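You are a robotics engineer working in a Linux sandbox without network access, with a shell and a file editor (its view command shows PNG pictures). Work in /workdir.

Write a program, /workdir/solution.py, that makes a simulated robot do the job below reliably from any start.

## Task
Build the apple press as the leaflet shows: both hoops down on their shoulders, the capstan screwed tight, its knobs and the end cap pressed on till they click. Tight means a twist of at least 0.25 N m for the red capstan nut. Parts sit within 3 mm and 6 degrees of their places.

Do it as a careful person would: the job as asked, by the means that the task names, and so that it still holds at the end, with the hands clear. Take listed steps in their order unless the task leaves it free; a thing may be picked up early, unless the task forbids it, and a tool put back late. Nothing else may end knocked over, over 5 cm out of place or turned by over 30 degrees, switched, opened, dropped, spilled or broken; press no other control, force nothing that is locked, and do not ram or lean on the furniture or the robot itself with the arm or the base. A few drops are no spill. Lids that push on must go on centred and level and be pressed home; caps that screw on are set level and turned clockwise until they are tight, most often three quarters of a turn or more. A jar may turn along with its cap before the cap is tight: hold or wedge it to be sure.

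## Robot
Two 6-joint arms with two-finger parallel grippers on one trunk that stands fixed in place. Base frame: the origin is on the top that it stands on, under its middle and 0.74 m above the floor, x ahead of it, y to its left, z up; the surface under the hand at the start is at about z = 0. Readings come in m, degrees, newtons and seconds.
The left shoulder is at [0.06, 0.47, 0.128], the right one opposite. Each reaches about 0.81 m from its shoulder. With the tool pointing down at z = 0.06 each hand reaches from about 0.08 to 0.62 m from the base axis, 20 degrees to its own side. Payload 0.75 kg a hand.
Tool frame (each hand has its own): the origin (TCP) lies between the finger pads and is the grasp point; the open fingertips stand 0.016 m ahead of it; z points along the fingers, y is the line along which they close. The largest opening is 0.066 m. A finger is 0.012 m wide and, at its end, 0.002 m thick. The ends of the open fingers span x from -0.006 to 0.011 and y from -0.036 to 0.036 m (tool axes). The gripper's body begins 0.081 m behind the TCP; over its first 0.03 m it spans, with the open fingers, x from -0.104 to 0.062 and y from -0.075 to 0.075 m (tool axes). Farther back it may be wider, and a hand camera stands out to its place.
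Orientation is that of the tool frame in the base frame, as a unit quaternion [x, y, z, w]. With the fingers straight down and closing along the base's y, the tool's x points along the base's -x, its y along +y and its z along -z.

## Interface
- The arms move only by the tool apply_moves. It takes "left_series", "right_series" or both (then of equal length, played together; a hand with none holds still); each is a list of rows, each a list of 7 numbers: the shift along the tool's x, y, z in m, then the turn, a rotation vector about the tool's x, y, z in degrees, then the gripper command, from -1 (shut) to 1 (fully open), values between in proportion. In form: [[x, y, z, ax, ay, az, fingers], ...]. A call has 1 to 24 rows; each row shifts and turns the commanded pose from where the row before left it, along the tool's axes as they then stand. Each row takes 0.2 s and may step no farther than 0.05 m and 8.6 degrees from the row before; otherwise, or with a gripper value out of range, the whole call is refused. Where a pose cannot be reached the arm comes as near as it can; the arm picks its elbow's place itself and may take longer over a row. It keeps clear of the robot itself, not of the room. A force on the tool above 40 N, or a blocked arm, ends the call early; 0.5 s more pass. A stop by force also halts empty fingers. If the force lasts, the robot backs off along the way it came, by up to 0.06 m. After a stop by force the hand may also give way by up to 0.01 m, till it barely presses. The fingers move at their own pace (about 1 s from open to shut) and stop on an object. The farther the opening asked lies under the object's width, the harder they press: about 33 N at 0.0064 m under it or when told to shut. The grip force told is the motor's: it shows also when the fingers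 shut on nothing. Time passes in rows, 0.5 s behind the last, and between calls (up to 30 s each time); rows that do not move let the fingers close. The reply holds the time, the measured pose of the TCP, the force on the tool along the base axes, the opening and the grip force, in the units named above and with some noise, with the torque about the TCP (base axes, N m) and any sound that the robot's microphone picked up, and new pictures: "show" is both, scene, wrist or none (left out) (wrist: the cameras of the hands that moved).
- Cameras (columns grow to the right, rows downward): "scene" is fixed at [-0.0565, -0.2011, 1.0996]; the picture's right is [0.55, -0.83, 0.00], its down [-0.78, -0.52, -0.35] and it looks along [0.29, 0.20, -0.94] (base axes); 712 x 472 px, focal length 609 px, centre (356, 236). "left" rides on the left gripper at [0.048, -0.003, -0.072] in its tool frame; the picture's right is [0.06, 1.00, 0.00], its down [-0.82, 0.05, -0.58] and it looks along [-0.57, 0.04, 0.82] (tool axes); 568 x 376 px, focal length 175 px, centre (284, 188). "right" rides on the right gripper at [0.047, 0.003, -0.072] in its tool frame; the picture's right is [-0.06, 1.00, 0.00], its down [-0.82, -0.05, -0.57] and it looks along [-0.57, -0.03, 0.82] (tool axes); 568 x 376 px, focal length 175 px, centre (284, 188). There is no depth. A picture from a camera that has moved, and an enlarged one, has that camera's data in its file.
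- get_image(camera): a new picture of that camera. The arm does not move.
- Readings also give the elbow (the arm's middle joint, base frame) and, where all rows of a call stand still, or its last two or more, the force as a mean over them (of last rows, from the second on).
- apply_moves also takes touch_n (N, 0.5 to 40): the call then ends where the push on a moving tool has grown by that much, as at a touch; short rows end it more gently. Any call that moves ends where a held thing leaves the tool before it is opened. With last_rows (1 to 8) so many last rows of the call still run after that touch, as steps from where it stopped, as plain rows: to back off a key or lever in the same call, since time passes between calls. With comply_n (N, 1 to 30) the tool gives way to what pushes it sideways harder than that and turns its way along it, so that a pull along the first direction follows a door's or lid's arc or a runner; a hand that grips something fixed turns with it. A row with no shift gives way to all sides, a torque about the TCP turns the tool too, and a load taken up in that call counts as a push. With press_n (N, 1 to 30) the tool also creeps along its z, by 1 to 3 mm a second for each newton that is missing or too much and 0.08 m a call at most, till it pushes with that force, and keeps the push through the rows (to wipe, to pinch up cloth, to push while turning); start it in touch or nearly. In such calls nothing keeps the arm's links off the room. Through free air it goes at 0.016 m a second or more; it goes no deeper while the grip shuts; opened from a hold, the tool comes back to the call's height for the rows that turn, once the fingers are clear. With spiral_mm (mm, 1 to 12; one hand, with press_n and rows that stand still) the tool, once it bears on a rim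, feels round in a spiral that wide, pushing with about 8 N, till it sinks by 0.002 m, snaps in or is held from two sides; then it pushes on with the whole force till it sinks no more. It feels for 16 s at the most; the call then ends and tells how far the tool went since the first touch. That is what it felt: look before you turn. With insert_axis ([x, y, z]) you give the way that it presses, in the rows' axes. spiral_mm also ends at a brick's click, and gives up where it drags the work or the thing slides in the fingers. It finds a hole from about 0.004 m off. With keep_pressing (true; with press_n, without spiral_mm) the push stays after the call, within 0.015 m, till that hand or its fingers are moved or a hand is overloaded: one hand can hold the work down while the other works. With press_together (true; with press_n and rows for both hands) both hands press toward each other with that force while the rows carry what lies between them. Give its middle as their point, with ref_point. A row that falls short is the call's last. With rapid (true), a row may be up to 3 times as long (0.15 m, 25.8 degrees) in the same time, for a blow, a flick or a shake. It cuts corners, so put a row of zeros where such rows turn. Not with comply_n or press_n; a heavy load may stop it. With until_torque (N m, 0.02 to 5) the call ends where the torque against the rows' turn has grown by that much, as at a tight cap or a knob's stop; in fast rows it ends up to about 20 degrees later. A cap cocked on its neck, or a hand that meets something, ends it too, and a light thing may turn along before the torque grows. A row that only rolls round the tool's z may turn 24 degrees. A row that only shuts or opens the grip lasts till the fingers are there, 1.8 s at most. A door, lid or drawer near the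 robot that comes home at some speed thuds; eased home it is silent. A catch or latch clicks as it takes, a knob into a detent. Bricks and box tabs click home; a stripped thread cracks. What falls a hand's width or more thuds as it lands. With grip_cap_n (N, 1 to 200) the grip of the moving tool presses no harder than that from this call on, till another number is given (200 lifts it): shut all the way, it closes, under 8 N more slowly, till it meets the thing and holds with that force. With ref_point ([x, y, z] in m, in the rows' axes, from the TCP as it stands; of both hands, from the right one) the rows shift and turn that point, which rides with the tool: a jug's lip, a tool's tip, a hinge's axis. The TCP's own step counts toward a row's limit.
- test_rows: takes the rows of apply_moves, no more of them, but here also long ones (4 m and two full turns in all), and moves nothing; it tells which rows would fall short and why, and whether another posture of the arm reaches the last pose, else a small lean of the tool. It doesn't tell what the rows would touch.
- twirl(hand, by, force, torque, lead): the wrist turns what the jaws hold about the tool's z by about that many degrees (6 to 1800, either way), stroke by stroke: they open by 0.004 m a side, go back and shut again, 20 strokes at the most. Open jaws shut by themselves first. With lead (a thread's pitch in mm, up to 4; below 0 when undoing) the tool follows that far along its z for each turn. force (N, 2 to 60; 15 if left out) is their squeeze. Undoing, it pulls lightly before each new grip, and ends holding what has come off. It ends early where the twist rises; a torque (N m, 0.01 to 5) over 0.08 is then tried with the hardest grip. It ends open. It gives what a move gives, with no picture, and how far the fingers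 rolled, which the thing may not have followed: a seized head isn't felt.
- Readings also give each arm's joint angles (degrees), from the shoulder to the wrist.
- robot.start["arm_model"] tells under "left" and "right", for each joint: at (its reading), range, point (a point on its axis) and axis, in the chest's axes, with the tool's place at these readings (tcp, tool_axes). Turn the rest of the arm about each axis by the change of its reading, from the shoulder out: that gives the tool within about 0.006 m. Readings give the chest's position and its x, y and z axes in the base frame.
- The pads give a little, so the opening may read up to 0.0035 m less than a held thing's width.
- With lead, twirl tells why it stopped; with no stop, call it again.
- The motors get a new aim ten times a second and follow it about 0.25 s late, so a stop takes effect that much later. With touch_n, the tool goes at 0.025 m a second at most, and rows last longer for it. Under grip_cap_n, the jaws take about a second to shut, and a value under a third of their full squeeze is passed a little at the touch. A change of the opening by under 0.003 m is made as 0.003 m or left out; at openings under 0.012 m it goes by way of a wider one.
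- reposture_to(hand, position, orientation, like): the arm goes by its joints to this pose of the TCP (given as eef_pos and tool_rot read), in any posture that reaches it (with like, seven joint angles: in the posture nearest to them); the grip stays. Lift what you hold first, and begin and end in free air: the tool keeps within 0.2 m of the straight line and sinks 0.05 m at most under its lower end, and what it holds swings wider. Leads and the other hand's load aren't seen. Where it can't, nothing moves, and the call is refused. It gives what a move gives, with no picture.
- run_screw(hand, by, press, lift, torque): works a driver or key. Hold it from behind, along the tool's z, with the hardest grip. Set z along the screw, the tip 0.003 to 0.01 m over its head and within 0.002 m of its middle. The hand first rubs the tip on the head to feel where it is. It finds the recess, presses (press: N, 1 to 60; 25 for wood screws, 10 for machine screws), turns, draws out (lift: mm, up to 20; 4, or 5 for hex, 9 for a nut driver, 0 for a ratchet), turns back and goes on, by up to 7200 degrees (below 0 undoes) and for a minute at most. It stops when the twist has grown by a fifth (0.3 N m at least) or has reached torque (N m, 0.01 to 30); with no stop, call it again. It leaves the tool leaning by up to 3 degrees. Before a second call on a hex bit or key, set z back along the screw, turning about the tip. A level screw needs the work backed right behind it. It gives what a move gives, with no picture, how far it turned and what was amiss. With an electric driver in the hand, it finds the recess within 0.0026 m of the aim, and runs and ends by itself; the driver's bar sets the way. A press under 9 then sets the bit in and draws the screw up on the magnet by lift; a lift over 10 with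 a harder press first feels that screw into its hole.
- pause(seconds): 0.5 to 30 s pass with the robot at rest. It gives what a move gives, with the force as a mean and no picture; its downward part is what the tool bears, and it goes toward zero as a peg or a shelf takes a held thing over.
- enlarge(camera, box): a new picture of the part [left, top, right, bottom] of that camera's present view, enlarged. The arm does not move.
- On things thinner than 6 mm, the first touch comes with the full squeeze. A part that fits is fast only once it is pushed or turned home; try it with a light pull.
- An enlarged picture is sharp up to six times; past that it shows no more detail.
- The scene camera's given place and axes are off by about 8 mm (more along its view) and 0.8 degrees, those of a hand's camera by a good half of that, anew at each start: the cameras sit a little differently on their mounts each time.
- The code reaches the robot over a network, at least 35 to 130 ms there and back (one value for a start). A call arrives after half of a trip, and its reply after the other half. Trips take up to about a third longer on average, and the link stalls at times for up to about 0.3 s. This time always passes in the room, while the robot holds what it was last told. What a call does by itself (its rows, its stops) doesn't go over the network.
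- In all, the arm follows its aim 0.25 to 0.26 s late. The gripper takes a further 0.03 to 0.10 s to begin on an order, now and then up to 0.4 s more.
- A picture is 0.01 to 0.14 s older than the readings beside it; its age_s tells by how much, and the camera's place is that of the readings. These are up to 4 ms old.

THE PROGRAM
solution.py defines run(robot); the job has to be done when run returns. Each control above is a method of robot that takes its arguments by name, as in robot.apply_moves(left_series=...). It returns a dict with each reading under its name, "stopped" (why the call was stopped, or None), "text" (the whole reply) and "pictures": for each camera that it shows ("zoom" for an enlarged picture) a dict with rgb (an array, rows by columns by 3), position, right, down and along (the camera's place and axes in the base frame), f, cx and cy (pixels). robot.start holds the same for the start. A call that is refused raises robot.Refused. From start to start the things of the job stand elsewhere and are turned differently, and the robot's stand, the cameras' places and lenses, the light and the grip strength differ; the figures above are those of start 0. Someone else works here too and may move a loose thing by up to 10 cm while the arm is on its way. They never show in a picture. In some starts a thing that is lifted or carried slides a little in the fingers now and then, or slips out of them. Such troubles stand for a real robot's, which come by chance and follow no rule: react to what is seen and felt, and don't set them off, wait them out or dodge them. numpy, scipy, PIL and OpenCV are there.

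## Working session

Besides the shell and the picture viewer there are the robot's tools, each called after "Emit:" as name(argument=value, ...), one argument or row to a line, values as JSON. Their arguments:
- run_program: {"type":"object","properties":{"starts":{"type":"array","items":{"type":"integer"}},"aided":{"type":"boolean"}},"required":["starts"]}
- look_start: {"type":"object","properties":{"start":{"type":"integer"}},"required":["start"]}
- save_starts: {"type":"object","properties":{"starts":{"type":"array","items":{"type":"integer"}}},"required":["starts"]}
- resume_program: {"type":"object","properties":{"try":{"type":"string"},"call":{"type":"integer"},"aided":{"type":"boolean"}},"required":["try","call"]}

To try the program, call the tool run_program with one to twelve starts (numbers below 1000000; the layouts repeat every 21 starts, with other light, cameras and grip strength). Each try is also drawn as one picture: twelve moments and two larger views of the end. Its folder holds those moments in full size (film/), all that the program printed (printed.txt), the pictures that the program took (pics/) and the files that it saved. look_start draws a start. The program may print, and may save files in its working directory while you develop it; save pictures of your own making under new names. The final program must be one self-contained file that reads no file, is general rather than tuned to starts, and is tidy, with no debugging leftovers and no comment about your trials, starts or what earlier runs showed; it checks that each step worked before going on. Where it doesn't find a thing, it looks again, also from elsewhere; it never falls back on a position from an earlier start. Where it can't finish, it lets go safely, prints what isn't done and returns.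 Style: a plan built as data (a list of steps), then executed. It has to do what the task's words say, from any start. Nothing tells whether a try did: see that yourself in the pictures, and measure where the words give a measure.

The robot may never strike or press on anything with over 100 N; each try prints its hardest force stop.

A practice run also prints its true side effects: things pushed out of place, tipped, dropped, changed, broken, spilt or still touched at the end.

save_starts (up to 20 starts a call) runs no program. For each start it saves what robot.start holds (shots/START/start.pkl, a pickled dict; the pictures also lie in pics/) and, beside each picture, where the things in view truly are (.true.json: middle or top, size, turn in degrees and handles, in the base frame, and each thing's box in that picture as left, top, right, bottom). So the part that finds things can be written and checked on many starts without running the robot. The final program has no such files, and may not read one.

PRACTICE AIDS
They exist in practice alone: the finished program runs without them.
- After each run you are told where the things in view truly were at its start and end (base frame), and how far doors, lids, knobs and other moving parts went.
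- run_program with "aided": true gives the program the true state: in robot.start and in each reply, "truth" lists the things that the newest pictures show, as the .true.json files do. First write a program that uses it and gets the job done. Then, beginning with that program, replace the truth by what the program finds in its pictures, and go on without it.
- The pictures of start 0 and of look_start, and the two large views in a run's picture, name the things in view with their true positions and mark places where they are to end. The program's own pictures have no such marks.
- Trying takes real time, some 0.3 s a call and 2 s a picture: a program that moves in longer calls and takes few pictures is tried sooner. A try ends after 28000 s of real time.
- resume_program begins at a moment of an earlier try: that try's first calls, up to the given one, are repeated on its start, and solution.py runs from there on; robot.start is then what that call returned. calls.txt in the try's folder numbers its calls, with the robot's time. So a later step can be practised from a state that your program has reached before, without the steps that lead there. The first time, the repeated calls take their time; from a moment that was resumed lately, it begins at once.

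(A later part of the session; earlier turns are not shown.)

Emit:
run_program(
  starts=[28,21,22,24,26,29,30,31,33,35,37,38],
)

```text
start 28: the program ran to its end; ended at 1481 s after 825 calls; force stops 0; side effects: none; picture: runs/040_start28/film.png
truly, at the start (base frame, m): red press pan middle [0.357, -0.041, 0.086], turned -91.0 degrees; oak stave middle [0.158, 0.172, 0.049], turned -149.0 degrees; oak stave middle [0.114, 0.245, 0.049], turned 86.0 degrees; oak stave middle [0.137, -0.069, 0.049], turned 171.0 degrees; oak stave middle [0.069, 0.287, 0.049], turned 1.0 degrees; oak stave middle [0.424, 0.134, 0.049], turned -76.0 degrees; oak stave middle [0.007, 0.102, 0.049], turned 80.0 degrees; oak stave middle [0.17, 0.237, 0.049], turned 178.0 degrees; oak stave middle [0.213, -0.05, 0.049], turned -140.0 degrees; steel drain plate middle [0.123, 0.091, 0.009], turned -3.0 degrees; black hoop middle [0.271, -0.44, 0.009], turned 125.0 degrees; silver hoop middle [0.525, 0.258, 0.007], turned -2.0 degrees; wooden press plate middle [0.347, -0.229, 0.014], turned -88.0 degrees; round beech block middle [0.356, 0.14, 0.014], turned -79.0 degrees; round beech block middle [0.505, 0.106, 0.014], turned 136.0 degrees; brass thrust washer middle [0.201, -0.244, 0.005], turned 128.0 degrees
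truly, at the end (base frame, m): red press pan middle [0.357, -0.041, 0.086], turned -91.0 degrees; oak stave middle [0.369, 0.014, 0.075], turned -1.0 degrees; oak stave middle [0.329, -0.001, 0.075], turned 44.0 degrees; oak stave middle [0.406, -0.081, 0.075], turned -136.0 degrees; oak stave middle [0.408, -0.003, 0.075], turned -47.0 degrees; oak stave middle [0.423, -0.042, 0.075], turned -92.0 degrees; oak stave middle [0.312, -0.04, 0.075], turned 89.0 degrees; oak stave middle [0.328, -0.079, 0.075], turned 134.0 degrees; oak stave middle [0.366, -0.096, 0.075], turned 179.0 degrees; steel drain plate middle [0.367, -0.041, 0.035], turned -7.0 degrees; black hoop middle [0.367, -0.041, 0.067], turned 140.0 degrees; silver hoop middle [0.368, -0.04, 0.107], turned 13.0 degrees; wooden press plate middle [0.368, -0.041, 0.058], turned -119.0 degrees; round beech block middle [0.367, -0.041, 0.114], turned -124.0 degrees; round beech block middle [0.368, -0.041, 0.086], turned 91.0 degrees; brass thrust washer middle [0.368, -0.041, 0.132], turned 109.0 degrees
820 BUILT

start 21: the program ran to its end; ended at 1526 s after 839 calls; force stops 0; side effects: none; picture: runs/040_start21/film.png
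truly, at the start (base frame, m): red press pan middle [0.336, -0.022, 0.086], turned -89.0 degrees; oak stave middle [0.291, 0.377, 0.049], turned -13.0 degrees; oak stave middle [0.496, 0.287, 0.049], turned 32.0 degrees; oak stave middle [0.088, 0.23, 0.049], turned -15.0 degrees; oak stave middle [0.067, 0.296, 0.049], turned -106.0 degrees; oak stave middle [0.506, 0.059, 0.049], turned -46.0 degrees; oak stave middle [0.443, 0.222, 0.049], turned 20.0 degrees; oak stave middle [0.437, 0.367, 0.049], turned -173.0 degrees; oak stave middle [0.089, 0.177, 0.049], turned 21.0 degrees; steel drain plate middle [0.392, -0.188, 0.009], turned -73.0 degrees; black hoop middle [0.193, -0.344, 0.009], turned -8.0 degrees; silver hoop middle [0.601, 0.279, 0.007], turned 2.0 degrees; wooden press plate middle [0.164, 0.034, 0.014], turned -90.0 degrees; round beech block middle [0.399, 0.153, 0.014], turned -130.0 degrees; round beech block middle [0.52, 0.153, 0.014], turned 174.0 degrees; brass thrust washer middle [0.316, -0.402, 0.005], turned -103.0 degrees
truly, at the end (base frame, m): red press pan middle [0.336, -0.022, 0.086], turned -89.0 degrees; oak stave middle [0.386, -0.061, 0.075], turned -135.0 degrees; oak stave middle [0.403, -0.021, 0.075], turned -90.0 degrees; oak stave middle [0.291, -0.022, 0.075], turned 91.0 degrees; oak stave middle [0.386, 0.018, 0.075], turned -44.0 degrees; oak stave middle [0.346, 0.033, 0.075], turned 1.0 degrees; oak stave middle [0.308, -0.061, 0.075], turned 137.0 degrees; oak stave middle [0.307, 0.017, 0.075], turned 46.0 degrees; oak stave middle [0.347, -0.077, 0.075], turned -179.0 degrees; steel drain plate middle [0.347, -0.022, 0.035], turned -13.0 degrees; black hoop middle [0.347, -0.021, 0.067], turned -53.0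 degrees; silver hoop middle [0.346, -0.021, 0.107], turned 18.0 degrees; wooden press plate middle [0.347, -0.021, 0.058], turned -119.0 degrees; round beech block middle [0.347, -0.022, 0.114], turned -160.0 degrees; round beech block middle [0.347, -0.022, 0.086], turned 125.0 degrees; brass thrust washer middle [0.346, -0.021, 0.132], turned -133.0 degrees
834 BUILT

start 22: the program ran to its end; ended at 1477 s after 823 calls; force stops 0; side effects: none; picture: runs/040_start22/film.png
truly, at the start (base frame, m): red press pan middle [0.345, -0.04, 0.086], turned -90.0 degrees; oak stave middle [0.548, 0.325, 0.049], turned -148.0 degrees; oak stave middle [0.364, 0.126, 0.049], turned -125.0 degrees; oak stave middle [0.121, 0.12, 0.049], turned 62.0 degrees; oak stave middle [0.45, -0.113, 0.016], turned 159.0 degrees; oak stave middle [0.354, 0.409, 0.049], turned -1.0 degrees; oak stave middle [0.261, 0.237, 0.057], turned -122.0 degrees; oak stave middle [0.158, -0.114, 0.049], turned -174.0 degrees; oak stave middle [0.125, 0.266, 0.049], turned 2.0 degrees; steel drain plate middle [0.147, -0.208, 0.009], turned 159.0 degrees; black hoop middle [0.292, -0.431, 0.009], turned -42.0 degrees; silver hoop middle [0.407, 0.243, 0.007], turned -97.0 degrees; wooden press plate middle [0.401, -0.207, 0.014], turned -87.0 degrees; round beech block middle [0.051, 0.132, 0.014], turned -35.0 degrees; round beech block middle [0.522, -0.004, 0.014], turned -178.0 degrees; brass thrust washer middle [0.51, -0.078, 0.005], turned -17.0 degrees
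truly, at the end (base frame, m): red press pan middle [0.345, -0.04, 0.086], turned -90.0 degrees; oak stave middle [0.299, -0.04, 0.075], turned 90.0 degrees; oak stave middle [0.394, -0.079, 0.075], turned -136.0 degrees; oak stave middle [0.316, -0.001, 0.075], turned 46.0 degrees; oak stave middle [0.394, -0.001, 0.075], turned -45.0 degrees; oak stave middle [0.355, 0.015, 0.075], turned 0.0 degrees; oak stave middle [0.411, -0.04, 0.075], turned -90.0 degrees; oak stave middle [0.355, -0.095, 0.075], turned 180.0 degrees; oak stave middle [0.316, -0.079, 0.075], turned 135.0 degrees; steel drain plate middle [0.355, -0.04, 0.035], turned 85.0 degrees; black hoop middle [0.355, -0.039, 0.067], turned -47.0 degrees; silver hoop middle [0.355, -0.039, 0.107], turned -53.0 degrees; wooden press plate middle [0.356, -0.04, 0.058], turned -91.0 degrees; round beech block middle [0.355, -0.04, 0.086], turned -121.0 degrees; round beech block middle [0.355, -0.04, 0.114], turned -176.0 degrees; brass thrust washer middle [0.356, -0.04, 0.132], turned -33.0 degrees
316 stave 8: the stave slipped out of the fingers
818 BUILT

start 24: the program ran to its end; ended at 1721 s after 952 calls; force stops 0; side effects: none; picture: runs/040_start24/film.png
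truly, at the start (base frame, m): red press pan middle [0.353, 0.02, 0.086], turned -87.0 degrees; oak stave middle [0.449, 0.16, 0.049], turned -39.0 degrees; oak stave middle [0.206, 0.086, 0.049], turned 49.0 degrees; oak stave middle [0.134, 0.113, 0.049], turned -152.0 degrees; oak stave middle [0.141, -0.143, 0.049], turned -85.0 degrees; oak stave middle [0.498, 0.203, 0.049], turned 85.0 degrees; oak stave middle [0.46, 0.26, 0.049], turned -93.0 degrees; oak stave middle [0.069, 0.149, 0.049], turned 82.0 degrees; oak stave middle [0.404, 0.27, 0.049], turned -77.0 degrees; steel drain plate middle [0.113, -0.017, 0.009], turned 20.0 degrees; black hoop middle [0.213, -0.32, 0.009], turned 162.0 degrees; silver hoop middle [0.445, 0.399, 0.007], turned -40.0 degrees; wooden press plate middle [0.435, -0.139, 0.014], turned -85.0 degrees; round beech block middle [0.37, 0.165, 0.014], turned -81.0 degrees; round beech block middle [0.504, 0.043, 0.014], turned -82.0 degrees; brass thrust washer middle [0.142, -0.2, 0.005], turned 88.0 degrees
truly, at the end (base frame, m): red press pan middle [0.353, 0.02, 0.086], turned -87.0 degrees; oak stave middle [0.4, 0.062, 0.075], turned -43.0 degrees; oak stave middle [0.308, 0.018, 0.075], turned 93.0 degrees; oak stave middle [0.404, -0.017, 0.075], turned -132.0 degrees; oak stave middle [0.366, -0.035, 0.075], turned -177.0 degrees; oak stave middle [0.326, -0.02, 0.075], turned 138.0 degrees; oak stave middle [0.419, 0.023, 0.075], turned -87.0 degrees; oak stave middle [0.322, 0.058, 0.075], turned 48.0 degrees; oak stave middle [0.361, 0.076, 0.075], turned 3.0 degrees; black hoop middle [0.364, 0.021, 0.067], turned 122.0 degrees; silver hoop middle [0.363, 0.022, 0.107], turned -66.0 degrees; wooden press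 plate middle [0.363, 0.02, 0.058], turned -25.0 degrees; round beech block middle [0.363, 0.021, 0.086], turned -69.0 degrees; round beech block middle [0.363, 0.02, 0.114], turned -20.0 degrees; brass thrust washer middle [0.363, 0.02, 0.132], turned 135.0 degrees; red capstan nut middle [0.363, 0.021, 0.153], turned 27.0 degrees
590 capstan: the fingers did not get round the capstan
947 BUILT

start 26: the program ran to its end; ended at 1601 s after 842 calls; force stops 0; side effects: none; picture: runs/040_start26/film.png
truly, at the start (base frame, m): red press pan middle [0.351, 0.061, 0.086], turned -91.0 degrees; oak stave middle [0.066, 0.17, 0.049], turned -60.0 degrees; oak stave middle [0.219, 0.27, 0.057], turned -90.0 degrees; oak stave middle [0.133, 0.265, 0.049], turned -114.0 degrees; oak stave middle [0.268, 0.495, 0.049], turned -50.0 degrees; oak stave middle [0.415, 0.219, 0.049], turned -7.0 degrees; oak stave middle [0.36, 0.201, 0.049], turned -160.0 degrees; oak stave middle [0.349, 0.485, 0.049], turned 44.0 degrees; steel drain plate middle [0.136, -0.069, 0.009], turned -33.0 degrees; black hoop middle [0.226, -0.354, 0.009], turned -92.0 degrees; silver hoop middle [0.428, 0.347, 0.007], turned -92.0 degrees; wooden press plate middle [0.27, -0.166, 0.014], turned 86.0 degrees; round beech block middle [0.033, 0.305, 0.014], turned 45.0 degrees; round beech block middle [0.495, 0.161, 0.014], turned -94.0 degrees; brass thrust washer middle [0.478, -0.119, 0.005], turned -126.0 degrees; red capstan nut middle [0.501, -0.22, 0.016], turned -109.0 degrees
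truly, at the end (base frame, m): red press pan middle [0.351, 0.061, 0.086], turned -91.0 degrees; oak stave middle [0.4, 0.021, 0.075], turned -136.0 degrees; oak stave middle [0.361, 0.006, 0.075], turned 179.0 degrees; oak stave middle [0.362, 0.117, 0.075], turned -1.0 degrees; oak stave middle [0.417, 0.06, 0.075], turned -91.0 degrees; oak stave middle [0.306, 0.062, 0.075], turned 89.0 degrees; oak stave middle [0.322, 0.023, 0.075], turned 134.0 degrees; oak stave middle [0.322, 0.101, 0.075], turned 44.0 degrees; oak stave middle [0.4, 0.1, 0.075], turned -46.0 degrees; steel drain plate middle [0.361, 0.061, 0.035], turned 26.0 degrees; black hoop middle [0.361, 0.062, 0.067], turned -15.0 degrees; silver hoop middle [0.362, 0.062, 0.107], turned -110.0 degrees; wooden press plate middle [0.361, 0.061, 0.058], turned 106.0 degrees; round beech block middle [0.361, 0.06, 0.114], turned 119.0 degrees; round beech block middle [0.361, 0.061, 0.086], turned -145.0 degrees; brass thrust washer middle [0.361, 0.062, 0.132], turned -62.0 degrees
251 stave 5: the stave slipped out of the fingers
435 silver hoop: the silver hoop slipped out of the fingers
837 BUILT

start 29: the program ran to its end; ended at 1558 s after 829 calls; force stops 0; side effects: none; picture: runs/040_start29/film.png
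truly, at the start (base frame, m): red press pan middle [0.354, -0.038, 0.086], turned -87.0 degrees; oak stave middle [0.093, 0.292, 0.049], turned 178.0 degrees; oak stave middle [0.504, 0.085, 0.049], turned -107.0 degrees; oak stave middle [0.128, 0.025, 0.049], turned 130.0 degrees; oak stave middle [0.161, 0.169, 0.049], turned 5.0 degrees; oak stave middle [0.042, 0.17, 0.049], turned -79.0 degrees; oak stave middle [0.522, -0.024, 0.049], turned 68.0 degrees; oak stave middle [0.291, 0.17, 0.057], turned -90.0 degrees; oak stave middle [0.083, 0.239, 0.049], turned 52.0 degrees; steel drain plate middle [0.477, -0.256, 0.009], turned 93.0 degrees; black hoop middle [0.352, -0.376, 0.009], turned -89.0 degrees; silver hoop middle [0.471, 0.3, 0.007], turned -96.0 degrees; wooden press plate middle [0.333, -0.244, 0.014], turned -81.0 degrees; round beech block middle [0.418, 0.109, 0.014], turned 100.0 degrees; round beech block middle [0.516, 0.185, 0.014], turned -94.0 degrees; brass thrust washer middle [0.183, -0.128, 0.005], turned -69.0 degrees
truly, at the end (base frame, m): red press pan middle [0.353, -0.038, 0.086], turned -87.0 degrees; oak stave middle [0.327, -0.078, 0.075], turned 138.0 degrees; oak stave middle [0.419, -0.034, 0.075], turned -87.0 degrees; oak stave middle [0.404, -0.073, 0.075], turned -132.0 degrees; oak stave middle [0.4, 0.004, 0.075], turned -42.0 degrees; oak stave middle [0.366, -0.092, 0.075], turned -177.0 degrees; oak stave middle [0.323, -0.001, 0.075], turned 48.0 degrees; oak stave middle [0.361, 0.018, 0.075], turned 3.0 degrees; oak stave middle [0.309, -0.04, 0.075], turned 93.0 degrees; steel drain plate middle [0.363, -0.037, 0.035], turned 110.0 degrees; black hoop middle [0.365, -0.038, 0.067], turned -102.0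 degrees; silver hoop middle [0.364, -0.036, 0.107], turned -80.0 degrees; wooden press plate middle [0.364, -0.037, 0.058], turned -105.0 degrees; round beech block middle [0.364, -0.037, 0.114], turned 114.0 degrees; round beech block middle [0.364, -0.037, 0.086], turned -144.0 degrees; brass thrust washer middle [0.363, -0.037, 0.132], turned -47.0 degrees
824 BUILT

start 30: the program ran to its end; ended at 1532 s after 855 calls; force stops 0; side effects: none; picture: runs/040_start30/film.png
truly, at the start (base frame, m): red press pan middle [0.346, 0.075, 0.086], turned -88.0 degrees; oak stave middle [0.098, 0.149, 0.049], turned -129.0 degrees; oak stave middle [0.194, -0.003, 0.049], turned -161.0 degrees; oak stave middle [0.057, 0.229, 0.049], turned 162.0 degrees; oak stave middle [0.156, 0.242, 0.049], turned 4.0 degrees; oak stave middle [0.152, 0.111, 0.049], turned 164.0 degrees; oak stave middle [0.441, 0.25, 0.049], turned 71.0 degrees; oak stave middle [0.37, 0.404, 0.049], turned 56.0 degrees; oak stave middle [0.213, 0.079, 0.049], turned 83.0 degrees; steel drain plate middle [0.174, -0.113, 0.009], turned -71.0 degrees; black hoop middle [0.151, -0.27, 0.009], turned 113.0 degrees; silver hoop middle [0.516, 0.451, 0.007], turned 127.0 degrees; wooden press plate middle [0.469, -0.276, 0.014], turned -59.0 degrees; round beech block middle [0.361, 0.232, 0.014], turned -100.0 degrees; round beech block middle [0.506, 0.245, 0.014], turned 57.0 degrees; brass thrust washer middle [0.42, -0.148, 0.005], turned 61.0 degrees
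truly, at the end (base frame, m): red press pan middle [0.346, 0.075, 0.086], turned -88.0 degrees; oak stave middle [0.397, 0.038, 0.075], turned -133.0 degrees; oak stave middle [0.358, 0.02, 0.075], turned -178.0 degrees; oak stave middle [0.318, 0.035, 0.075], turned 137.0 degrees; oak stave middle [0.355, 0.131, 0.075], turned 1.0 degrees; oak stave middle [0.301, 0.074, 0.075], turned 92.0 degrees; oak stave middle [0.411, 0.077, 0.075], turned -88.0 degrees; oak stave middle [0.394, 0.116, 0.075], turned -43.0 degrees; oak stave middle [0.316, 0.113, 0.075], turned 47.0 degrees; steel drain plate middle [0.356, 0.076, 0.035], turned -85.0 degrees; black hoop middle [0.357, 0.076, 0.067], turned 173.0 degrees; silver hoop middle [0.356, 0.075, 0.107], turned 70.0 degrees; wooden press plate middle [0.356, 0.075, 0.058], turned 25.0 degrees; round beech block middle [0.357, 0.075, 0.114], turned -145.0 degrees; round beech block middle [0.356, 0.076, 0.086], turned 17.0 degrees; brass thrust washer middle [0.357, 0.076, 0.132], turned 134.0 degrees
194 stave 3: the stave slipped out of the fingers
384 black hoop: the black hoop does not show in the hand
850 BUILT

start 31: the program ran to its end; ended at 1555 s after 872 calls; force stops 0; side effects: none; picture: runs/040_start31/film.png
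truly, at the start (base frame, m): red press pan middle [0.406, 0.067, 0.086], turned -99.0 degrees; oak stave middle [0.098, 0.321, 0.049], turned 61.0 degrees; oak stave middle [0.304, 0.477, 0.049], turned 88.0 degrees; oak stave middle [0.503, 0.401, 0.049], turned -22.0 degrees; oak stave middle [0.18, 0.148, 0.049], turned -51.0 degrees; oak stave middle [0.242, 0.423, 0.057], turned -79.0 degrees; oak stave middle [0.242, 0.023, 0.049], turned -130.0 degrees; oak stave middle [0.243, 0.17, 0.049], turned 97.0 degrees; oak stave middle [0.239, 0.102, 0.049], turned -60.0 degrees; steel drain plate middle [0.113, 0.005, 0.009], turned -74.0 degrees; black hoop middle [0.184, -0.304, 0.009], turned -147.0 degrees; silver hoop middle [0.388, 0.305, 0.007], turned -90.0 degrees; wooden press plate middle [0.459, -0.272, 0.014], turned 121.0 degrees; round beech block middle [0.398, -0.099, 0.014], turned -37.0 degrees; round beech block middle [0.505, 0.262, 0.014], turned -87.0 degrees; brass thrust washer middle [0.197, -0.041, 0.005], turned 178.0 degrees
truly, at the end (base frame, m): red press pan middle [0.406, 0.067, 0.086], turned -99.0 degrees; oak stave middle [0.371, 0.033, 0.075], turned 126.0 degrees; oak stave middle [0.407, 0.011, 0.075], turned 171.0 degrees; oak stave middle [0.385, 0.109, 0.075], turned 36.0 degrees; oak stave middle [0.461, 0.097, 0.075], turned -54.0 degrees; oak stave middle [0.471, 0.056, 0.075], turned -99.0 degrees; oak stave middle [0.448, 0.02, 0.075], turned -144.0 degrees; oak stave middle [0.362, 0.074, 0.075], turned 80.0 degrees; oak stave middle [0.425, 0.119, 0.075], turned -9.0 degrees; steel drain plate middle [0.416, 0.065, 0.035], turned 7.0 degrees; black hoop middle [0.417, 0.064, 0.067], turned 123.0 degrees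; silver hoop middle [0.416, 0.064, 0.107], turned -143.0 degrees; wooden press plate middle [0.416, 0.065, 0.058], turned 50.0 degrees; round beech block middle [0.417, 0.065, 0.114], turned -94.0 degrees; round beech block middle [0.417, 0.065, 0.086], turned -146.0 degrees; brass thrust washer middle [0.417, 0.065, 0.132], turned -151.0 degrees
867 BUILT

start 33: the program ran to its end; ended at 1415 s after 798 calls; force stops 0; side effects: none; picture: runs/040_start33/film.png
truly, at the start (base frame, m): red press pan middle [0.326, -0.038, 0.086], turned -89.0 degrees; oak stave middle [0.378, 0.16, 0.049], turned 147.0 degrees; oak stave middle [0.202, 0.324, 0.049], turned -86.0 degrees; oak stave middle [0.157, 0.137, 0.049], turned -92.0 degrees; oak stave middle [0.094, 0.146, 0.049], turned 93.0 degrees; oak stave middle [0.443, 0.195, 0.049], turned 115.0 degrees; oak stave middle [0.511, -0.007, 0.049], turned 132.0 degrees; oak stave middle [0.134, 0.28, 0.049], turned -100.0 degrees; oak stave middle [0.074, -0.048, 0.049], turned -115.0 degrees; steel drain plate middle [0.218, -0.238, 0.009], turned -76.0 degrees; black hoop middle [0.257, -0.455, 0.009], turned -103.0 degrees; silver hoop middle [0.403, 0.298, 0.007], turned -83.0 degrees; wooden press plate middle [0.348, -0.224, 0.014], turned 80.0 degrees; round beech block middle [0.483, -0.11, 0.014], turned 63.0 degrees; round beech block middle [0.48, 0.12, 0.014], turned 30.0 degrees; brass thrust washer middle [0.494, -0.218, 0.005], turned 175.0 degrees
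truly, at the end (base frame, m): red press pan middle [0.326, -0.038, 0.086], turned -89.0 degrees; oak stave middle [0.375, 0.001, 0.075], turned -44.0 degrees; oak stave middle [0.392, -0.038, 0.075], turned -89.0 degrees; oak stave middle [0.337, -0.093, 0.075], turned -179.0 degrees; oak stave middle [0.297, 0.001, 0.075], turned 45.0 degrees; oak stave middle [0.28, -0.039, 0.075], turned 91.0 degrees; oak stave middle [0.297, -0.078, 0.075], turned 136.0 degrees; oak stave middle [0.336, 0.017, 0.075], turned 1.0 degrees; oak stave middle [0.376, -0.077, 0.075], turned -135.0 degrees; black hoop middle [0.336, -0.037, 0.067], turned -106.0 degrees; silver hoop middle [0.336, -0.038, 0.107], turned -157.0 degrees; wooden press plate middle [0.337, -0.039, 0.058], turned 139.0 degrees; round beech block middle [0.337, -0.038, 0.086], turned 105.0 degrees; round beech block middle [0.337, -0.038, 0.114], turned 17.0 degrees; brass thrust washer middle [0.337, -0.038, 0.132], turned -128.0 degrees; red capstan nut middle [0.336, -0.038, 0.153], turned -155.0 degrees
793 BUILT

start 35: the program ran to its end; ended at 1457 s after 786 calls; force stops 0; side effects: none; picture: runs/040_start35/film.png
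truly, at the start (base frame, m): red press pan middle [0.332, 0.082, 0.086], turned -90.0 degrees; oak stave middle [0.155, 0.335, 0.049], turned -50.0 degrees; oak stave middle [0.192, 0.142, 0.049], turned -18.0 degrees; oak stave middle [0.382, 0.23, 0.049], turned -6.0 degrees; oak stave middle [0.146, -0.055, 0.049], turned 1.0 degrees; oak stave middle [0.09, 0.164, 0.049], turned 54.0 degrees; oak stave middle [0.295, 0.512, 0.049], turned 178.0 degrees; oak stave middle [0.147, 0.186, 0.049], turned 85.0 degrees; oak stave middle [0.068, 0.221, 0.049], turned 68.0 degrees; steel drain plate middle [0.243, -0.079, 0.009], turned -96.0 degrees; black hoop middle [0.284, -0.255, 0.009], turned -8.0 degrees; silver hoop middle [0.555, 0.381, 0.007], turned 94.0 degrees; wooden press plate middle [0.361, -0.102, 0.014], turned -86.0 degrees; round beech block middle [0.497, 0.033, 0.014], turned -38.0 degrees; round beech block middle [0.471, 0.248, 0.014], turned 31.0 degrees; brass thrust washer middle [0.475, -0.102, 0.005], turned 174.0 degrees
truly, at the end (base frame, m): red press pan middle [0.332, 0.082, 0.086], turned -90.0 degrees; oak stave middle [0.341, 0.138, 0.075], turned 0.0 degrees; oak stave middle [0.398, 0.083, 0.075], turned -90.0 degrees; oak stave middle [0.381, 0.044, 0.075], turned -135.0 degrees; oak stave middle [0.287, 0.082, 0.075], turned 90.0 degrees; oak stave middle [0.303, 0.121, 0.075], turned 45.0 degrees; oak stave middle [0.342, 0.027, 0.075], turned 179.0 degrees; oak stave middle [0.303, 0.043, 0.075], turned 135.0 degrees; oak stave middle [0.381, 0.122, 0.075], turned -44.0 degrees; steel drain plate middle [0.342, 0.083, 0.035], turned -61.0 degrees; black hoop middle [0.343, 0.083, 0.067], turned 68.0 degrees; silver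 hoop middle [0.342, 0.081, 0.107], turned 82.0 degrees; wooden press plate middle [0.342, 0.083, 0.058], turned -117.0 degrees; round beech block middle [0.342, 0.082, 0.114], turned -41.0 degrees; round beech block middle [0.342, 0.082, 0.086], turned -12.0 degrees; brass thrust washer middle [0.343, 0.082, 0.132], turned -125.0 degrees
781 BUILT

start 37: the program ran to its end; ended at 1754 s after 1065 calls; force stops 0; side effects: none; picture: runs/040_start37/film.png
truly, at the start (base frame, m): red press pan middle [0.345, 0.01, 0.086], turned -90.0 degrees; oak stave middle [0.201, 0.025, 0.049], turned 47.0 degrees; oak stave middle [0.2, -0.031, 0.049], turned 94.0 degrees; oak stave middle [0.356, 0.219, 0.049], turned 70.0 degrees; oak stave middle [0.219, 0.17, 0.057], turned -90.0 degrees; oak stave middle [0.051, 0.132, 0.049], turned -60.0 degrees; oak stave middle [0.255, 0.413, 0.049], turned -171.0 degrees; oak stave middle [0.581, 0.261, 0.049], turned 12.0 degrees; oak stave middle [0.418, 0.141, 0.049], turned -129.0 degrees; steel drain plate middle [0.306, -0.195, 0.009], turned -66.0 degrees; black hoop middle [0.313, -0.349, 0.009], turned -176.0 degrees; silver hoop middle [0.383, 0.427, 0.007], turned -179.0 degrees; wooden press plate middle [0.502, -0.248, 0.014], turned -90.0 degrees; round beech block middle [0.507, 0.08, 0.014], turned -9.0 degrees; round beech block middle [0.424, 0.229, 0.014], turned -103.0 degrees; brass thrust washer middle [0.466, -0.148, 0.005], turned 148.0 degrees
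truly, at the end (base frame, m): red press pan middle [0.345, 0.01, 0.086], turned -90.0 degrees; oak stave middle [0.355, -0.045, 0.075], turned 180.0 degrees; oak stave middle [0.316, 0.049, 0.075], turned 45.0 degrees; oak stave middle [0.316, -0.029, 0.075], turned 135.0 degrees; oak stave middle [0.394, 0.049, 0.075], turned -45.0 degrees; oak stave middle [0.394, -0.029, 0.075], turned -135.0 degrees; oak stave middle [0.3, 0.01, 0.075], turned 90.0 degrees; oak stave middle [0.355, 0.065, 0.075], turned 0.0 degrees; oak stave middle [0.41, 0.01, 0.075], turned -90.0 degrees; steel drain plate middle [0.355, 0.009, 0.035], turned -6.0 degrees; black hoop middle [0.355, 0.011, 0.067], turned -177.0 degrees; silver hoop middle [0.354, 0.009, 0.107], turned 90.0 degrees; wooden press plate middle [0.355, 0.011, 0.058], turned -27.0 degrees; round beech block middle [0.355, 0.009, 0.086], turned -30.0 degrees; round beech block middle [0.354, 0.01, 0.114], turned -165.0 degrees; brass thrust washer middle [0.355, 0.009, 0.133], turned 166.0 degrees
742 capstan: no hand got a good hold on the capstan
795 capstan: no hand got a good hold on the capstan
848 capstan: no hand got a good hold on the capstan
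901 capstan: no hand got a good hold on the capstan
954 capstan: no hand got a good hold on the capstan
1007 capstan: no hand got a good hold on the capstan
1060 capstan: no hand got a good hold on the capstan
1065 EXC Trouble('gave up at the capstan')

start 38: the program ran to its end; ended at 1542 s after 874 calls; force stops 0; side effects: none; picture: runs/040_start38/film.png
truly, at the start (base frame, m): red press pan middle [0.334, -0.037, 0.086], turned -94.0 degrees; oak stave middle [0.424, 0.278, 0.049], turned 57.0 degrees; oak stave middle [0.364, 0.262, 0.049], turned -141.0 degrees; oak stave middle [0.481, 0.339, 0.049], turned 101.0 degrees; oak stave middle [0.145, 0.282, 0.049], turned 10.0 degrees; oak stave middle [0.096, 0.138, 0.049], turned 28.0 degrees; oak stave middle [0.089, 0.057, 0.049], turned -169.0 degrees; oak stave middle [0.148, 0.135, 0.049], turned 72.0 degrees; oak stave middle [0.478, -0.111, 0.049], turned 24.0 degrees; steel drain plate middle [0.095, -0.225, 0.009], turned -100.0 degrees; black hoop middle [0.26, -0.365, 0.009], turned 17.0 degrees; silver hoop middle [0.474, 0.178, 0.007], turned 92.0 degrees; wooden press plate middle [0.346, -0.204, 0.014], turned -69.0 degrees; round beech block middle [0.362, 0.154, 0.014], turned -74.0 degrees; round beech block middle [0.5, 0.033, 0.014], turned -108.0 degrees; brass thrust washer middle [0.444, -0.338, 0.005], turned 51.0 degrees
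truly, at the end (base frame, m): red press pan middle [0.334, -0.037, 0.086], turned -94.0 degrees; oak stave middle [0.399, -0.041, 0.075], turned -94.0 degrees; oak stave middle [0.303, -0.074, 0.075], turned 131.0 degrees; oak stave middle [0.308, 0.005, 0.075], turned 41.0 degrees; oak stave middle [0.348, 0.018, 0.075], turned -4.0 degrees; oak stave middle [0.289, -0.033, 0.075], turned 87.0 degrees; oak stave middle [0.34, -0.092, 0.075], turned 176.0 degrees; oak stave middle [0.386, -0.001, 0.075], turned -49.0 degrees; oak stave middle [0.38, -0.079, 0.075], turned -139.0 degrees; steel drain plate middle [0.344, -0.038, 0.035], turned 177.0 degrees; black hoop middle [0.345, -0.037, 0.067], turned -4.0 degrees; silver hoop middle [0.345, -0.037, 0.107], turned 102.0 degrees; wooden press plate middle [0.344, -0.038, 0.058], turned -15.0 degrees; round beech block middle [0.344, -0.037, 0.114], turned -138.0 degrees; round beech block middle [0.345, -0.038, 0.086], turned -85.0 degrees; brass thrust washer middle [0.344, -0.038, 0.132], turned 104.0 degrees
185 stave 3: the stave slipped out of the fingers
869 BUILT
```

```bash
cd /workdir; awk '/washer done/{f=1} f' runs/040_start37/log.txt | grep "examine\|PRINT\|until_t" | sed 's/  */ /g' | cut -c1-200 | head -40;  awk '/washer done/{f=1} f' runs/040_start37/log.txt | awk '$1>=712 && $1<=730' | sed 's/  */ /g' | cut -c1-170
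```

```text
572 960s examine capstan 0.50 moved [ 0.47 -0.2 0.9 ][-0.58 1.29 0.85] at [ 0.41 0.31 147.9 ][-1.2 0.86 60.85]
575 965s examine capstan 0.56 moved [ 1.13 0.8 -0.76][ 1.4 0.73 -0.4 ] at [ -0.15 1.38 146.56][ 0.87 1.4 60.44]
580 977s apply r n=12 {'until_torque': 0.35} p=[353.8 9.7 173.4] F=[-2.5 -5.3 -1. ] T=[-0.1 0.06 0.11] o=31.5 
586 988s examine capstan 0.59 moved [0.39 0.67 0.22][-0.65 -0.66 -1.17] at [ 0.66 0.39 146.84][ -0.8 -0.48 -30.24]
592 1003s apply r n=21 {'until_torque': 0.35} p=[350.4 11.4 173.1] F=[-0.7 -6.8 0. ] T=[-0.14 0.14 0.11] o=31.5 
601 1022s examine capstan 0.49 moved [ 0.1 -0.39 0.74][ 0.5 -1.06 -0.8 ] at [ -0.1 0.39 146.71][ 1.65 0.78 179.43]
605 1034s apply l n=22 {'until_torque': 0.35} p=[357.5 11.7 176. ] F=[-7.8 9.9 1.3] T=[-0.06 -0.11 0.1 ] o=31.5 
611 1046s examine capstan 0.48 moved [ 0.59 0.46 -0.2 ][-0.37 1. -0.46] at [ 0.46 0.59 145.22][-0.49 0.95 13.89]
616 1060s apply l n=21 {'until_torque': 0.35} p=[357.4 11.5 176.6] F=[-5.9 9. 1.1] T=[ 0.08 -0.23 0.07] o=30.2 
622 1072s examine capstan 0.50 moved [-0.59 -0.67 0.37][-0.27 -1.39 0.33] at [ 0.07 0.89 144.96][ -1.85 -0.24 -143.05]
626 1084s apply l n=21 {'until_torque': 0.35} p=[357.4 11.7 175.8] F=[-6.8 9.2 0.5] T=[-0.02 -0.24 0.1 ] o=31.5 
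635 1103s examine capstan 0.55 moved [ 0.74 -0.57 -0.14][-0.16 1.23 1.2 ] at [ 0.86 0.35 143.82][-0.79 1.03 60.87]
640 1114s apply r n=14 {'until_torque': 0.35} p=[351. 11.1 171.5] F=[ 0.4 -3.1 -0.4] T=[-0.21 0.04 0.19] o=31.5 
646 1126s examine capstan 0.58 moved [0.76 0.57 0.12][-0.82 -0.19 -0.66] at [ 0.95 0.02 143.56][ -0.85 0.08 -36.43]
650 1137s apply r n=19 {'until_torque': 0.35} p=[352.1 10.7 168.6] F=[-2.9 -8.6 -0.2] T=[-0.03 0.05 0.12] o=31.5 
659 1155s examine capstan 0.46 moved [-0.39 -0.19 -0.01][ 0.76 -1.05 -0.38] at [ 0.38 0.2 142.78][ -1.63 -1.2 -179.08]
665 1169s apply l n=22 {'until_torque': 0.35} p=[357.6 11.7 172.8] F=[-7.1 8. -0.7] T=[0.02 0.01 0.08] o=31.5 
671 1181s examine capstan 0.49 moved [ 0.69 0.39 -0.16][-0.16 1.09 -1.06] at [ 0.55 0.57 141.82][-0.32 1.06 15.35]
676 1195s apply l n=21 {'until_torque': 0.35} p=[357.4 12. 171.9] F=[-6.6 9.8 0.2] T=[-0.11 -0.33 0.05] o=30.2 
682 1207s examine capstan 0.47 moved [-0.62 -0.53 0.34][-0.22 -1.41 0.22] at [ 0.16 0.8 141.51][ -1.84 -0.33 -141.64]
686 1220s apply l n=22 {'until_torque': 0.35} p=[357.9 11.6 171.5] F=[-5.9 6.9 0.1] T=[-0.1 -0.13 0.12] o=31.5 
694 1238s examine capstan 0.56 moved [ 0.95 0.3 -0.39][1.19 1.13 0.71] at [ 0.32 0.94 140.09][ 0.57 1.6 54.32]
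698 1248s apply r n=12 {'until_torque': 0.35} p=[352.4 10.2 165.4] F=[-1.2 -5.2 -0.7] T=[-0.07 0.13 0.16] o=31.5 
704 1260s examine capstan 0.57 moved [ 0.62 0.84 -0.05][-0.51 -0.71 -0.57] at [ 0.99 0.33 139.86][ -0.71 -0.53 -35.65]
708 1272s apply r n=21 {'until_torque': 0.35} p=[350.5 11.9 165.3] F=[-2.8 -7.9 -0.3] T=[ 0.12 -0.08 0.13] o=31.5 
717 1290s examine capstan 0.45 moved [-0.4 -0.36 0.04][ 0.48 -1.2 -0.75] at [ 0.43 0.32 139.21][ 1.85 0.64 173.77]
718 1290s examine capstan 0.45 moved [-0.39 -0.4 -0.05][ 0.47 -1.28 -1.05] at [ 0.42 0.36 139.12][ 1.97 0.62 173.46]
721 1298s examine capstan 0.65 moved [-0.12 -0.68 0.36][ 1.16 -0.9 -0.96] at [ 0.19 0.67 139.52][ 1.45 1.69 173.55]
724 1304s examine capstan 0.44 moved [-0.36 -0.33 0. ][ 0.29 -1.19 -0.35] at [ 0.4 0.29 139.29][ 1.82 0.34 173.2 ]
725 1304s examine capstan 0.43 moved [-0.43 -0.4 -0.04][ 0.48 -1.15 -0.23] at [ 0.47 0.35 139.25][ 1.78 0.62 173.31]
728 1311s examine capstan 0.64 moved [-0.15 -0.89 0.42][ 1.15 -0.85 -0.05] at [ 0.25 0.87 139.71][ 1.38 1.67 173.49]
731 1317s examine capstan 0.44 moved [-0.17 -0.14 0.04][ 0.5 -1.12 -0.23] at [ 0.19 0.12 139.48][ 1.73 0.66 173.26]
732 1317s examine capstan 0.44 moved [-0.35 -0.23 -0. ][ 0.45 -1.12 -0.4 ] at [ 0.37 0.19 139.44][ 1.73 0.58 173.09]
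735 1325s examine capstan 0.65 moved [ 0.08 -0.73 0.2 ][ 1.4 -0.95 -0.05] at [ 0. 0.73 139.64][ 1.55 2.04 173.43]
738 1331s examine capstan 0.45 moved [-0.21 -0.18 -0.02][ 0.49 -1.21 0.05] at [ 0.23 0.16 139.49][ 1.88 0.63 173.48]
739 1331s examine capstan 0.44 moved [-0.35 -0.28 -0.05][ 0.61 -1.18 0.04] at [ 0.38 0.24 139.46][ 1.84 0.82 173.47]
742 1339s examine capstan 0.64 moved [-0.08 -0.75 0.05][ 1.16 -0.83 0.12] at [ 0.17 0.73 139.55][ 1.36 1.68 173.55]
742 1339s PRINT capstan: no hand got a good hold on the capstan
767 1354s examine capstan 0.65 moved [-0.02 -0.72 0.02][ 1.2 -0.94 -0.03] at [ 0.1 0.71 139.55][ 1.53 1.74 173.51]
770 1360s examine capstan 0.43 moved [-0.31 -0.26 -0.04][ 0.57 -1.17 -0.11] at [ 0.34 0.22 139.49][ 1.82 0.76 173.39]
712 1282s apply r n=24 p=[ 275.4 -571.2 286.9] F=[ 3. -1.1 3.1] T=[-0.09 -0.05 -0.03] o=46.4 
713 1283s apply r n=2 p=[ 276.9 -571.8 287. ] F=[ 1.8 -0.9 1.5] T=[0.03 0.05 0. ] o=46.4 
713 1283s miss [-1.46 1.35 -1.1 ] q [ 0.08 -0.02 0.23 0.08 0.36 0.2 ] at [-25. -22. 101. -0. 101. -0.]
714 1284s repos l n=0 p=[275.5 569.5 286.9] F=[-1.3 -0.3 -1.3] T=[ 0.06 -0.07 0.02] o=46.4 
715 1289s apply l n=24 p=[325.8 1. 203.6] F=[0. 1.43 0.46] T=[ 0. 0.08 -0.08] o=46.4 
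716 1290s apply l n=1 p=[325.6 1.7 203.2] F=[ 1.2 -2.8 0.5] T=[-0.09 0. 0.05] o=46.4 
716 1290s miss [ 1.36 1.78 -2.51] q [-0.19 0.22 0.09 -0.04 0.27 -0.12] at [ 70. 34. 48. -27. 92. 85.]
717 1290s sight pan 0.72 tool moved [ 0.08 0.05 -0.6 ] [-0.37 0.08 -0.06] thing [-0.05 0.05] 0.5
717 1290s examine capstan 0.45 moved [-0.4 -0.36 0.04][ 0.48 -1.2 -0.75] at [ 0.43 0.32 139.21][ 1.85 0.64 173.77]
718 1290s sight pan 0.69 tool moved [ 0. 0.02 -0.23] [ 0.01 0.01 -0. ] thing [-0.03 -0.2 ] 0.3
718 1290s examine capstan 0.45 moved [-0.39 -0.4 -0.05][ 0.47 -1.28 -1.05] at [ 0.42 0.36 139.12][ 1.97 0.62 173.46]
719 1294s repos l n=0 p=[325.6 1.2 202.9] F=[ 2. -5.3 2. ] T=[ 0.08 -0.04 -0.01] o=46.4 
720 1298s apply l n=15 p=[268.4 136.2 358.8] F=[ 1.2 -1.6 0.7] T=[ 0.02 0.02 -0.04] o=65.9 
720 1298s miss [ 0.41 -0.74 0.16] q [-0. 0.17 -0.24 0.02 0.04 -0.08] at [57. -0. 67. 3. 96. 2.]
721 1298s sight pan 0.65 tool moved [0.29 0.17 0.68] [-0.25 0.28 0.02] thing [-0.18 -0.11] -0.0
721 1298s examine capstan 0.65 moved [-0.12 -0.68 0.36][ 1.16 -0.9 -0.96] at [ 0.19 0.67 139.52][ 1.45 1.69 173.55]
722 1300s repos l n=0 p=[268.3 136.2 358.9] F=[ 1.7 -0.6 2.1] T=[ 0.06 0.03 -0.05] o=65.9 
723 1304s apply l n=15 p=[326.4 2.7 201.3] F=[ 0.1 1.5 -1.3] T=[-0.06 0.03 0.05] o=44.9 
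723 1304s miss [ 0.3 0.57 -0.51] q [-0.05 0.05 0.01 -0.02 0.11 -0.03] at [ 70. 34. 49. -27. 92. 85.]
724 1304s sight pan 0.74 tool moved [-0.14 -0.11 -0.84] [-0.27 0.08 -0.03] thing [0.09 0.12] 0.2
724 1304s examine capstan 0.44 moved [-0.36 -0.33 0. ][ 0.29 -1.19 -0.35] at [ 0.4 0.29 139.29][ 1.82 0.34 173.2 ]
725 1304s sight pan 0.70 tool moved [0.01 0. 0.01] [-0.02 -0.01 0. ] thing [-0.09 -0.03] -0.0
725 1304s examine capstan 0.43 moved [-0.43 -0.4 -0.04][ 0.48 -1.15 -0.23] at [ 0.47 0.35 139.25][ 1.78 0.62 173.31]
726 1307s repos l n=0 p=[326.5 1.9 201.3] F=[ 0.8 -4.7 1.4] T=[ 0.03 -0.02 0.02] o=44.9 
727 1311s apply l n=15 p=[268.3 135. 358.4] F=[-0.6 0. 0. ] T=[ 0.02 0.04 -0.01] o=65.9 
727 1311s miss [0.35 0.45 0.65] q [-0.13 -0.08 -0.01 0.1 -0.04 -0.28] at [57. -0. 66. 3. 96. 3.]
728 1311s sight pan 0.64 tool moved [0.25 0.41 0.82] [-0.28 0.27 0.04] thing [-0.16 -0.28] -0.1
728 1311s examine capstan 0.64 moved [-0.15 -0.89 0.42][ 1.15 -0.85 -0.05] at [ 0.25 0.87 139.71][ 1.38 1.67 173.49]
729 1313s repos l n=0 p=[268.3 135. 358.6] F=[ 1.9 -0.3 0.6] T=[ 0.08 0. -0.03] o=65.9 
730 1317s apply l n=15 p=[327.8 3.2 201.2] F=[ 0.2 1.2 -1.1] T=[ 0. 0. -0.1] o=44.9 
730 1317s miss [-1.26 -0.12 -0.25] q [ 0.18 0.04 0.02 -0.13 0.17 0.18] at [ 70. 34. 48. -27. 92. 85.]
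```

```bash
cd /workdir; awk '$1>=572 && $1<=590' runs/040_start24/log.txt | grep -v "repos\|sight" | sed 's/  */ /g' | cut -c1-190 | tail -28; echo; awk '$1>=372 && $1<=430' runs/040_start30/log.txt | grep -v "repos\|miss \[" | sed 's/  */ /g' | cut -c1-190 | head -30
```

```text
573 1003s miss [-0.14 0.11 1.85] q [ 0.02 -0.31 0.22 0. -0.24 0.02] at [ 45. 42. 46. 38. 87. -83.]
574 1004s apply r n=4 {'touch_n': 20} p=[366.6 16.2 164.5] F=[3.2 3.2 0.9] T=[ 0.02 -0.02 0.01] o=46.6 
574 1004s miss [0.07 0.24 1.37] q [ 0.01 -0.07 -0.13 -0.01 -0. 0.02] at [ 45. 42. 46. 39. 87. -83.]
575 1005s apply r n=1 p=[366.5 16.2 164.5] F=[4.27 3.49 1.32] T=[0.02 0.03 0.07] o=31.7 
576 1010s apply r n=19 {'until_torque': 0.35} p=[359.2 23. 169.1] F=[-4.5 -8.9 0.6] T=[0.14 0.09 0.08] o=31.7 
576 1010s miss [ 1.41 -0.77 -2.58] q [-0.18 0.4 -0.28 0.06 0.23 -0.32] at [ 72. 47. 36. -41. 94. 83.]
577 1012s apply r n=1 p=[359. 22.9 169.1] F=[-1.45 -3.79 -1.22] T=[0.06 0.02 0.01] o=46.6 
578 1014s apply r n=9 p=[331.4 30.3 205.5] F=[2.3 6.5 2.3] T=[-0.05 0.13 0.02] o=46.6 
578 1014s miss [-0.38 0.24 -1.89] q [ 0.06 -0.02 0.43 -0.04 -0.2 -0.09] at [ 75. 46. 32. -42. 98. 84.]
580 1020s apply r n=24 p=[ 275.3 -570.5 286.4] F=[ 3.1 -0.2 2.2] T=[-0.06 0.02 -0.07] o=46.6 
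581 1021s apply r n=2 p=[ 275.2 -570.4 286.4] F=[-1.1 0.8 -1.9] T=[-0.08 -0.03 -0.01] o=46.6 
581 1021s miss [ 0.25 -0.07 -0.52] q [ 0.01 0.24 -0.09 0. 0.18 0.1 ] at [-25. -22. 101. -0. 101. -0.]
583 1028s apply l n=24 p=[336. -0.7 216.5] F=[-2.98 9.39 -2.75] T=[-0.02 0.06 -0.1 ] o=44.4 
584 1028s apply l n=1 p=[335.9 -0.4 216.9] F=[ 0.3 -1.2 -0.5] T=[-0.05 0.04 -0.03] o=44.4 
584 1028s miss [-0.09 3.74 0.29] q [-0.2 -1. 1.67 0.28 -0.4 0.49] at [ 71. 40. 37. -35. 100. 90.]
585 1028s examine capstan 0.52 moved [1.23 1.14 0.64][ 0.3 -0.92 0.52] at [ -1.21 -1.16 147.03][ -1.43 -0.47 -178.82]
586 1032s apply l n=5 p=[346.4 0.6 204. ] F=[ 2.5 -6.1 1.7] T=[0.05 0. 0. ] o=44.4 
586 1032s miss [-1.07 2.05 -1.86] q [ 0.03 -0.16 0.65 0. 0.21 -0.14] at [ 70. 40. 41. -34. 96. 91.]
587 1033s apply l n=4 p=[345.9 1.6 202.3] F=[ 3.1 -8.3 2. ] T=[ 0.07 -0.04 0.06] o=44.4 
587 1033s miss [-0.54 0.98 -0.22] q [ 0.02 -0.11 0.25 -0.01 0.13 -0.04] at [ 70. 39. 41. -34. 96. 91.]
588 1036s apply l n=9 {'touch_n': 20} p=[357.9 6.2 181.5] F=[ 1. -2. 0.1] T=[ 0.05 -0.01 0.07] o=44.4 
588 1036s miss [ 0.05 0.61 -2.7 ] q [ 0.04 0.07 0.45 -0.21 -0.17 -0.04] at [ 69. 38. 47. -33. 91. 93.]
589 1037s apply l n=4 {'touch_n': 20} p=[358. 6.3 177. ] F=[ 2.5 -4.3 0.9] T=[-0.02 -0.04 -0.04] o=44.4 
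589 1037s miss [-0.05 0.3 1.8 ] q [-0.04 -0.07 -0.25 0.09 0.26 0.06] at [ 69. 38. 48. -33. 91. 93.]
590 1039s apply l n=4 {'touch_n': 20} p=[357.5 7. 183.6] F=[-2.9 5.6 -1.7] T=[-0.02 -0.05 0.06] o=44.4 
590 1039s miss [ 0.49 -0.27 -4.76] q [-0.03 0.48 0.07 -0.01 -0.09 -0.34] at [ 69. 38. 48. -33. 91. 93.]
590 1039s PRINT capstan: the fingers did not get round the capstan
590 1039s ===== clearing

372 584s apply l n=3 p=[274.3 569.5 285.8] F=[-1. 0.3 -1.4] T=[-0.04 -0.03 -0.02] o=41.0 
374 590s apply r n=21 p=[ 94.3 -219.5 58.4] F=[ 0.6 -2.1 -1.1] T=[ 0.04 0.01 -0.05] o=16.9 
375 590s review: lost [] new [] moved [3.] missing []
376 590s sight black hoop 0.70 tool moved [0.07 0.06 0.82] [-0. 0.66 -0.01] thing [-0.1 -0.09] 0.0
377 592s apply r n=5 p=[ 106.1 -215.7 42.9] F=[-0.3 -0.7 -1.7] T=[ 0. 0. -0.05] o=16.9 
378 594s apply r n=9 {'touch_n': 20} p=[ 121.3 -213.2 20.6] F=[-0.3 -1.5 -0.4] T=[ 0. 0. -0.05] o=16.9 
379 595s apply r n=1 p=[ 120.9 -212. 20.7] F=[-0.18 -0.55 -0.14] T=[-0.05 -0.1 0. ] o=1.8 
380 598s apply r n=8 p=[ 119.3 -209.9 56.4] F=[-0.6 0.9 -3.5] T=[ 0.11 0.01 -0.02] o=1.8 
381 598s gauge black hoop 0.71 [ 0.3 -1.75 2.39][-0.23 0.72 0.16]
383 605s apply r n=22 p=[287.1 85.6 222.4] F=[-3.4 -6.5 -5.4] T=[0.1 0.06 0.03] o=1.8 
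384 605s gauge black hoop 0.12 [ 0. -0. 0.][-0. 0. -0.]
384 605s PRINT black hoop: the black hoop does not show in the hand
384 605s ===== clearing
387 612s apply r n=20 p=[ 1.4 -137.3 45.3] F=[-0.1 1.6 -1.5] T=[ 0.02 0.07 -0.06] o=1.8 
388 612s gauge black hoop 0.19 [ 0. -0. 0.][-0. 0. -0.]
389 614s apply r n=5 p=[ 2.9 -140.5 31.9] F=[-0.8 0.8 -2.1] T=[ 0.02 0.01 -0.03] o=1.8 
390 616s apply r n=3 {'touch_n': 20} p=[ 3.5 -138.3 26.3] F=[0.6 0.1 0.6] T=[0.03 0.01 0. ] o=1.8 stopped in row 3 (right hand): the force on the tool changed by as much as was asked; the co
391 617s apply r n=1 p=[ 3.7 -138.1 26.5] F=[ 0.18 -0.22 0.09] T=[ 0.05 -0.02 -0.05] o=11.9 
393 620s apply r n=9 p=[ -15.1 -153.5 65. ] F=[-1.9 0.3 -0.6] T=[ 0.05 -0.02 -0.06] o=11.9 
395 626s apply r n=24 p=[ 275.2 -569.3 285.7] F=[ 0.2 -0.4 -2.8] T=[-0.05 -0.05 -0.08] o=11.9 
396 627s apply r n=2 p=[ 275.5 -569.4 285.8] F=[-0.2 -0.2 -1.2] T=[-0.05 -0.04 0.09] o=11.9 
415 627s review: lost [] new [] moved [1. 0. 0. 0. 1. 1. 0. 0. 2. 7.] missing []
415 627s TAKE left black hoop [ 53.41 -177.93 0. ][ 0. 0. -89.1] tool z [ 0.01 -0.5 -0.87] w 0.003
417 642s apply l n=24 p=[ 213.1 -102.6 183.4] F=[-0.7 5.6 -0.7] T=[0.08 0.02 0.04] o=16.9 
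418 645s apply l n=10 p=[ 118.9 -149.1 62.8] F=[ 0.7 -5. 0.3] T=[ 0.08 -0.01 -0.03] o=16.9 
419 645s review: lost [] new [] moved [2.] missing []
420 645s sight black hoop 0.69 tool moved [-0.38 -0.65 -0.81] [ 0.29 -0.35 0. ] thing [0.55 0.94] 0.0
422 647s apply l n=5 p=[ 125.6 -154.8 48.5] F=[-0.1 2.7 -0.4] T=[-0.06 0.03 -0.06] o=16.9 
423 649s apply l n=4 p=[ 125.4 -158.2 52.6] F=[ 0.6 -2.3 1.3] T=[-0.03 -0.01 -0.04] o=16.9 
424 651s apply l n=9 {'touch_n': 20} p=[ 122.5 -170.3 26.8] F=[ 0. -3.7 -0.3] T=[0.08 0.05 0.05] o=16.9 
```

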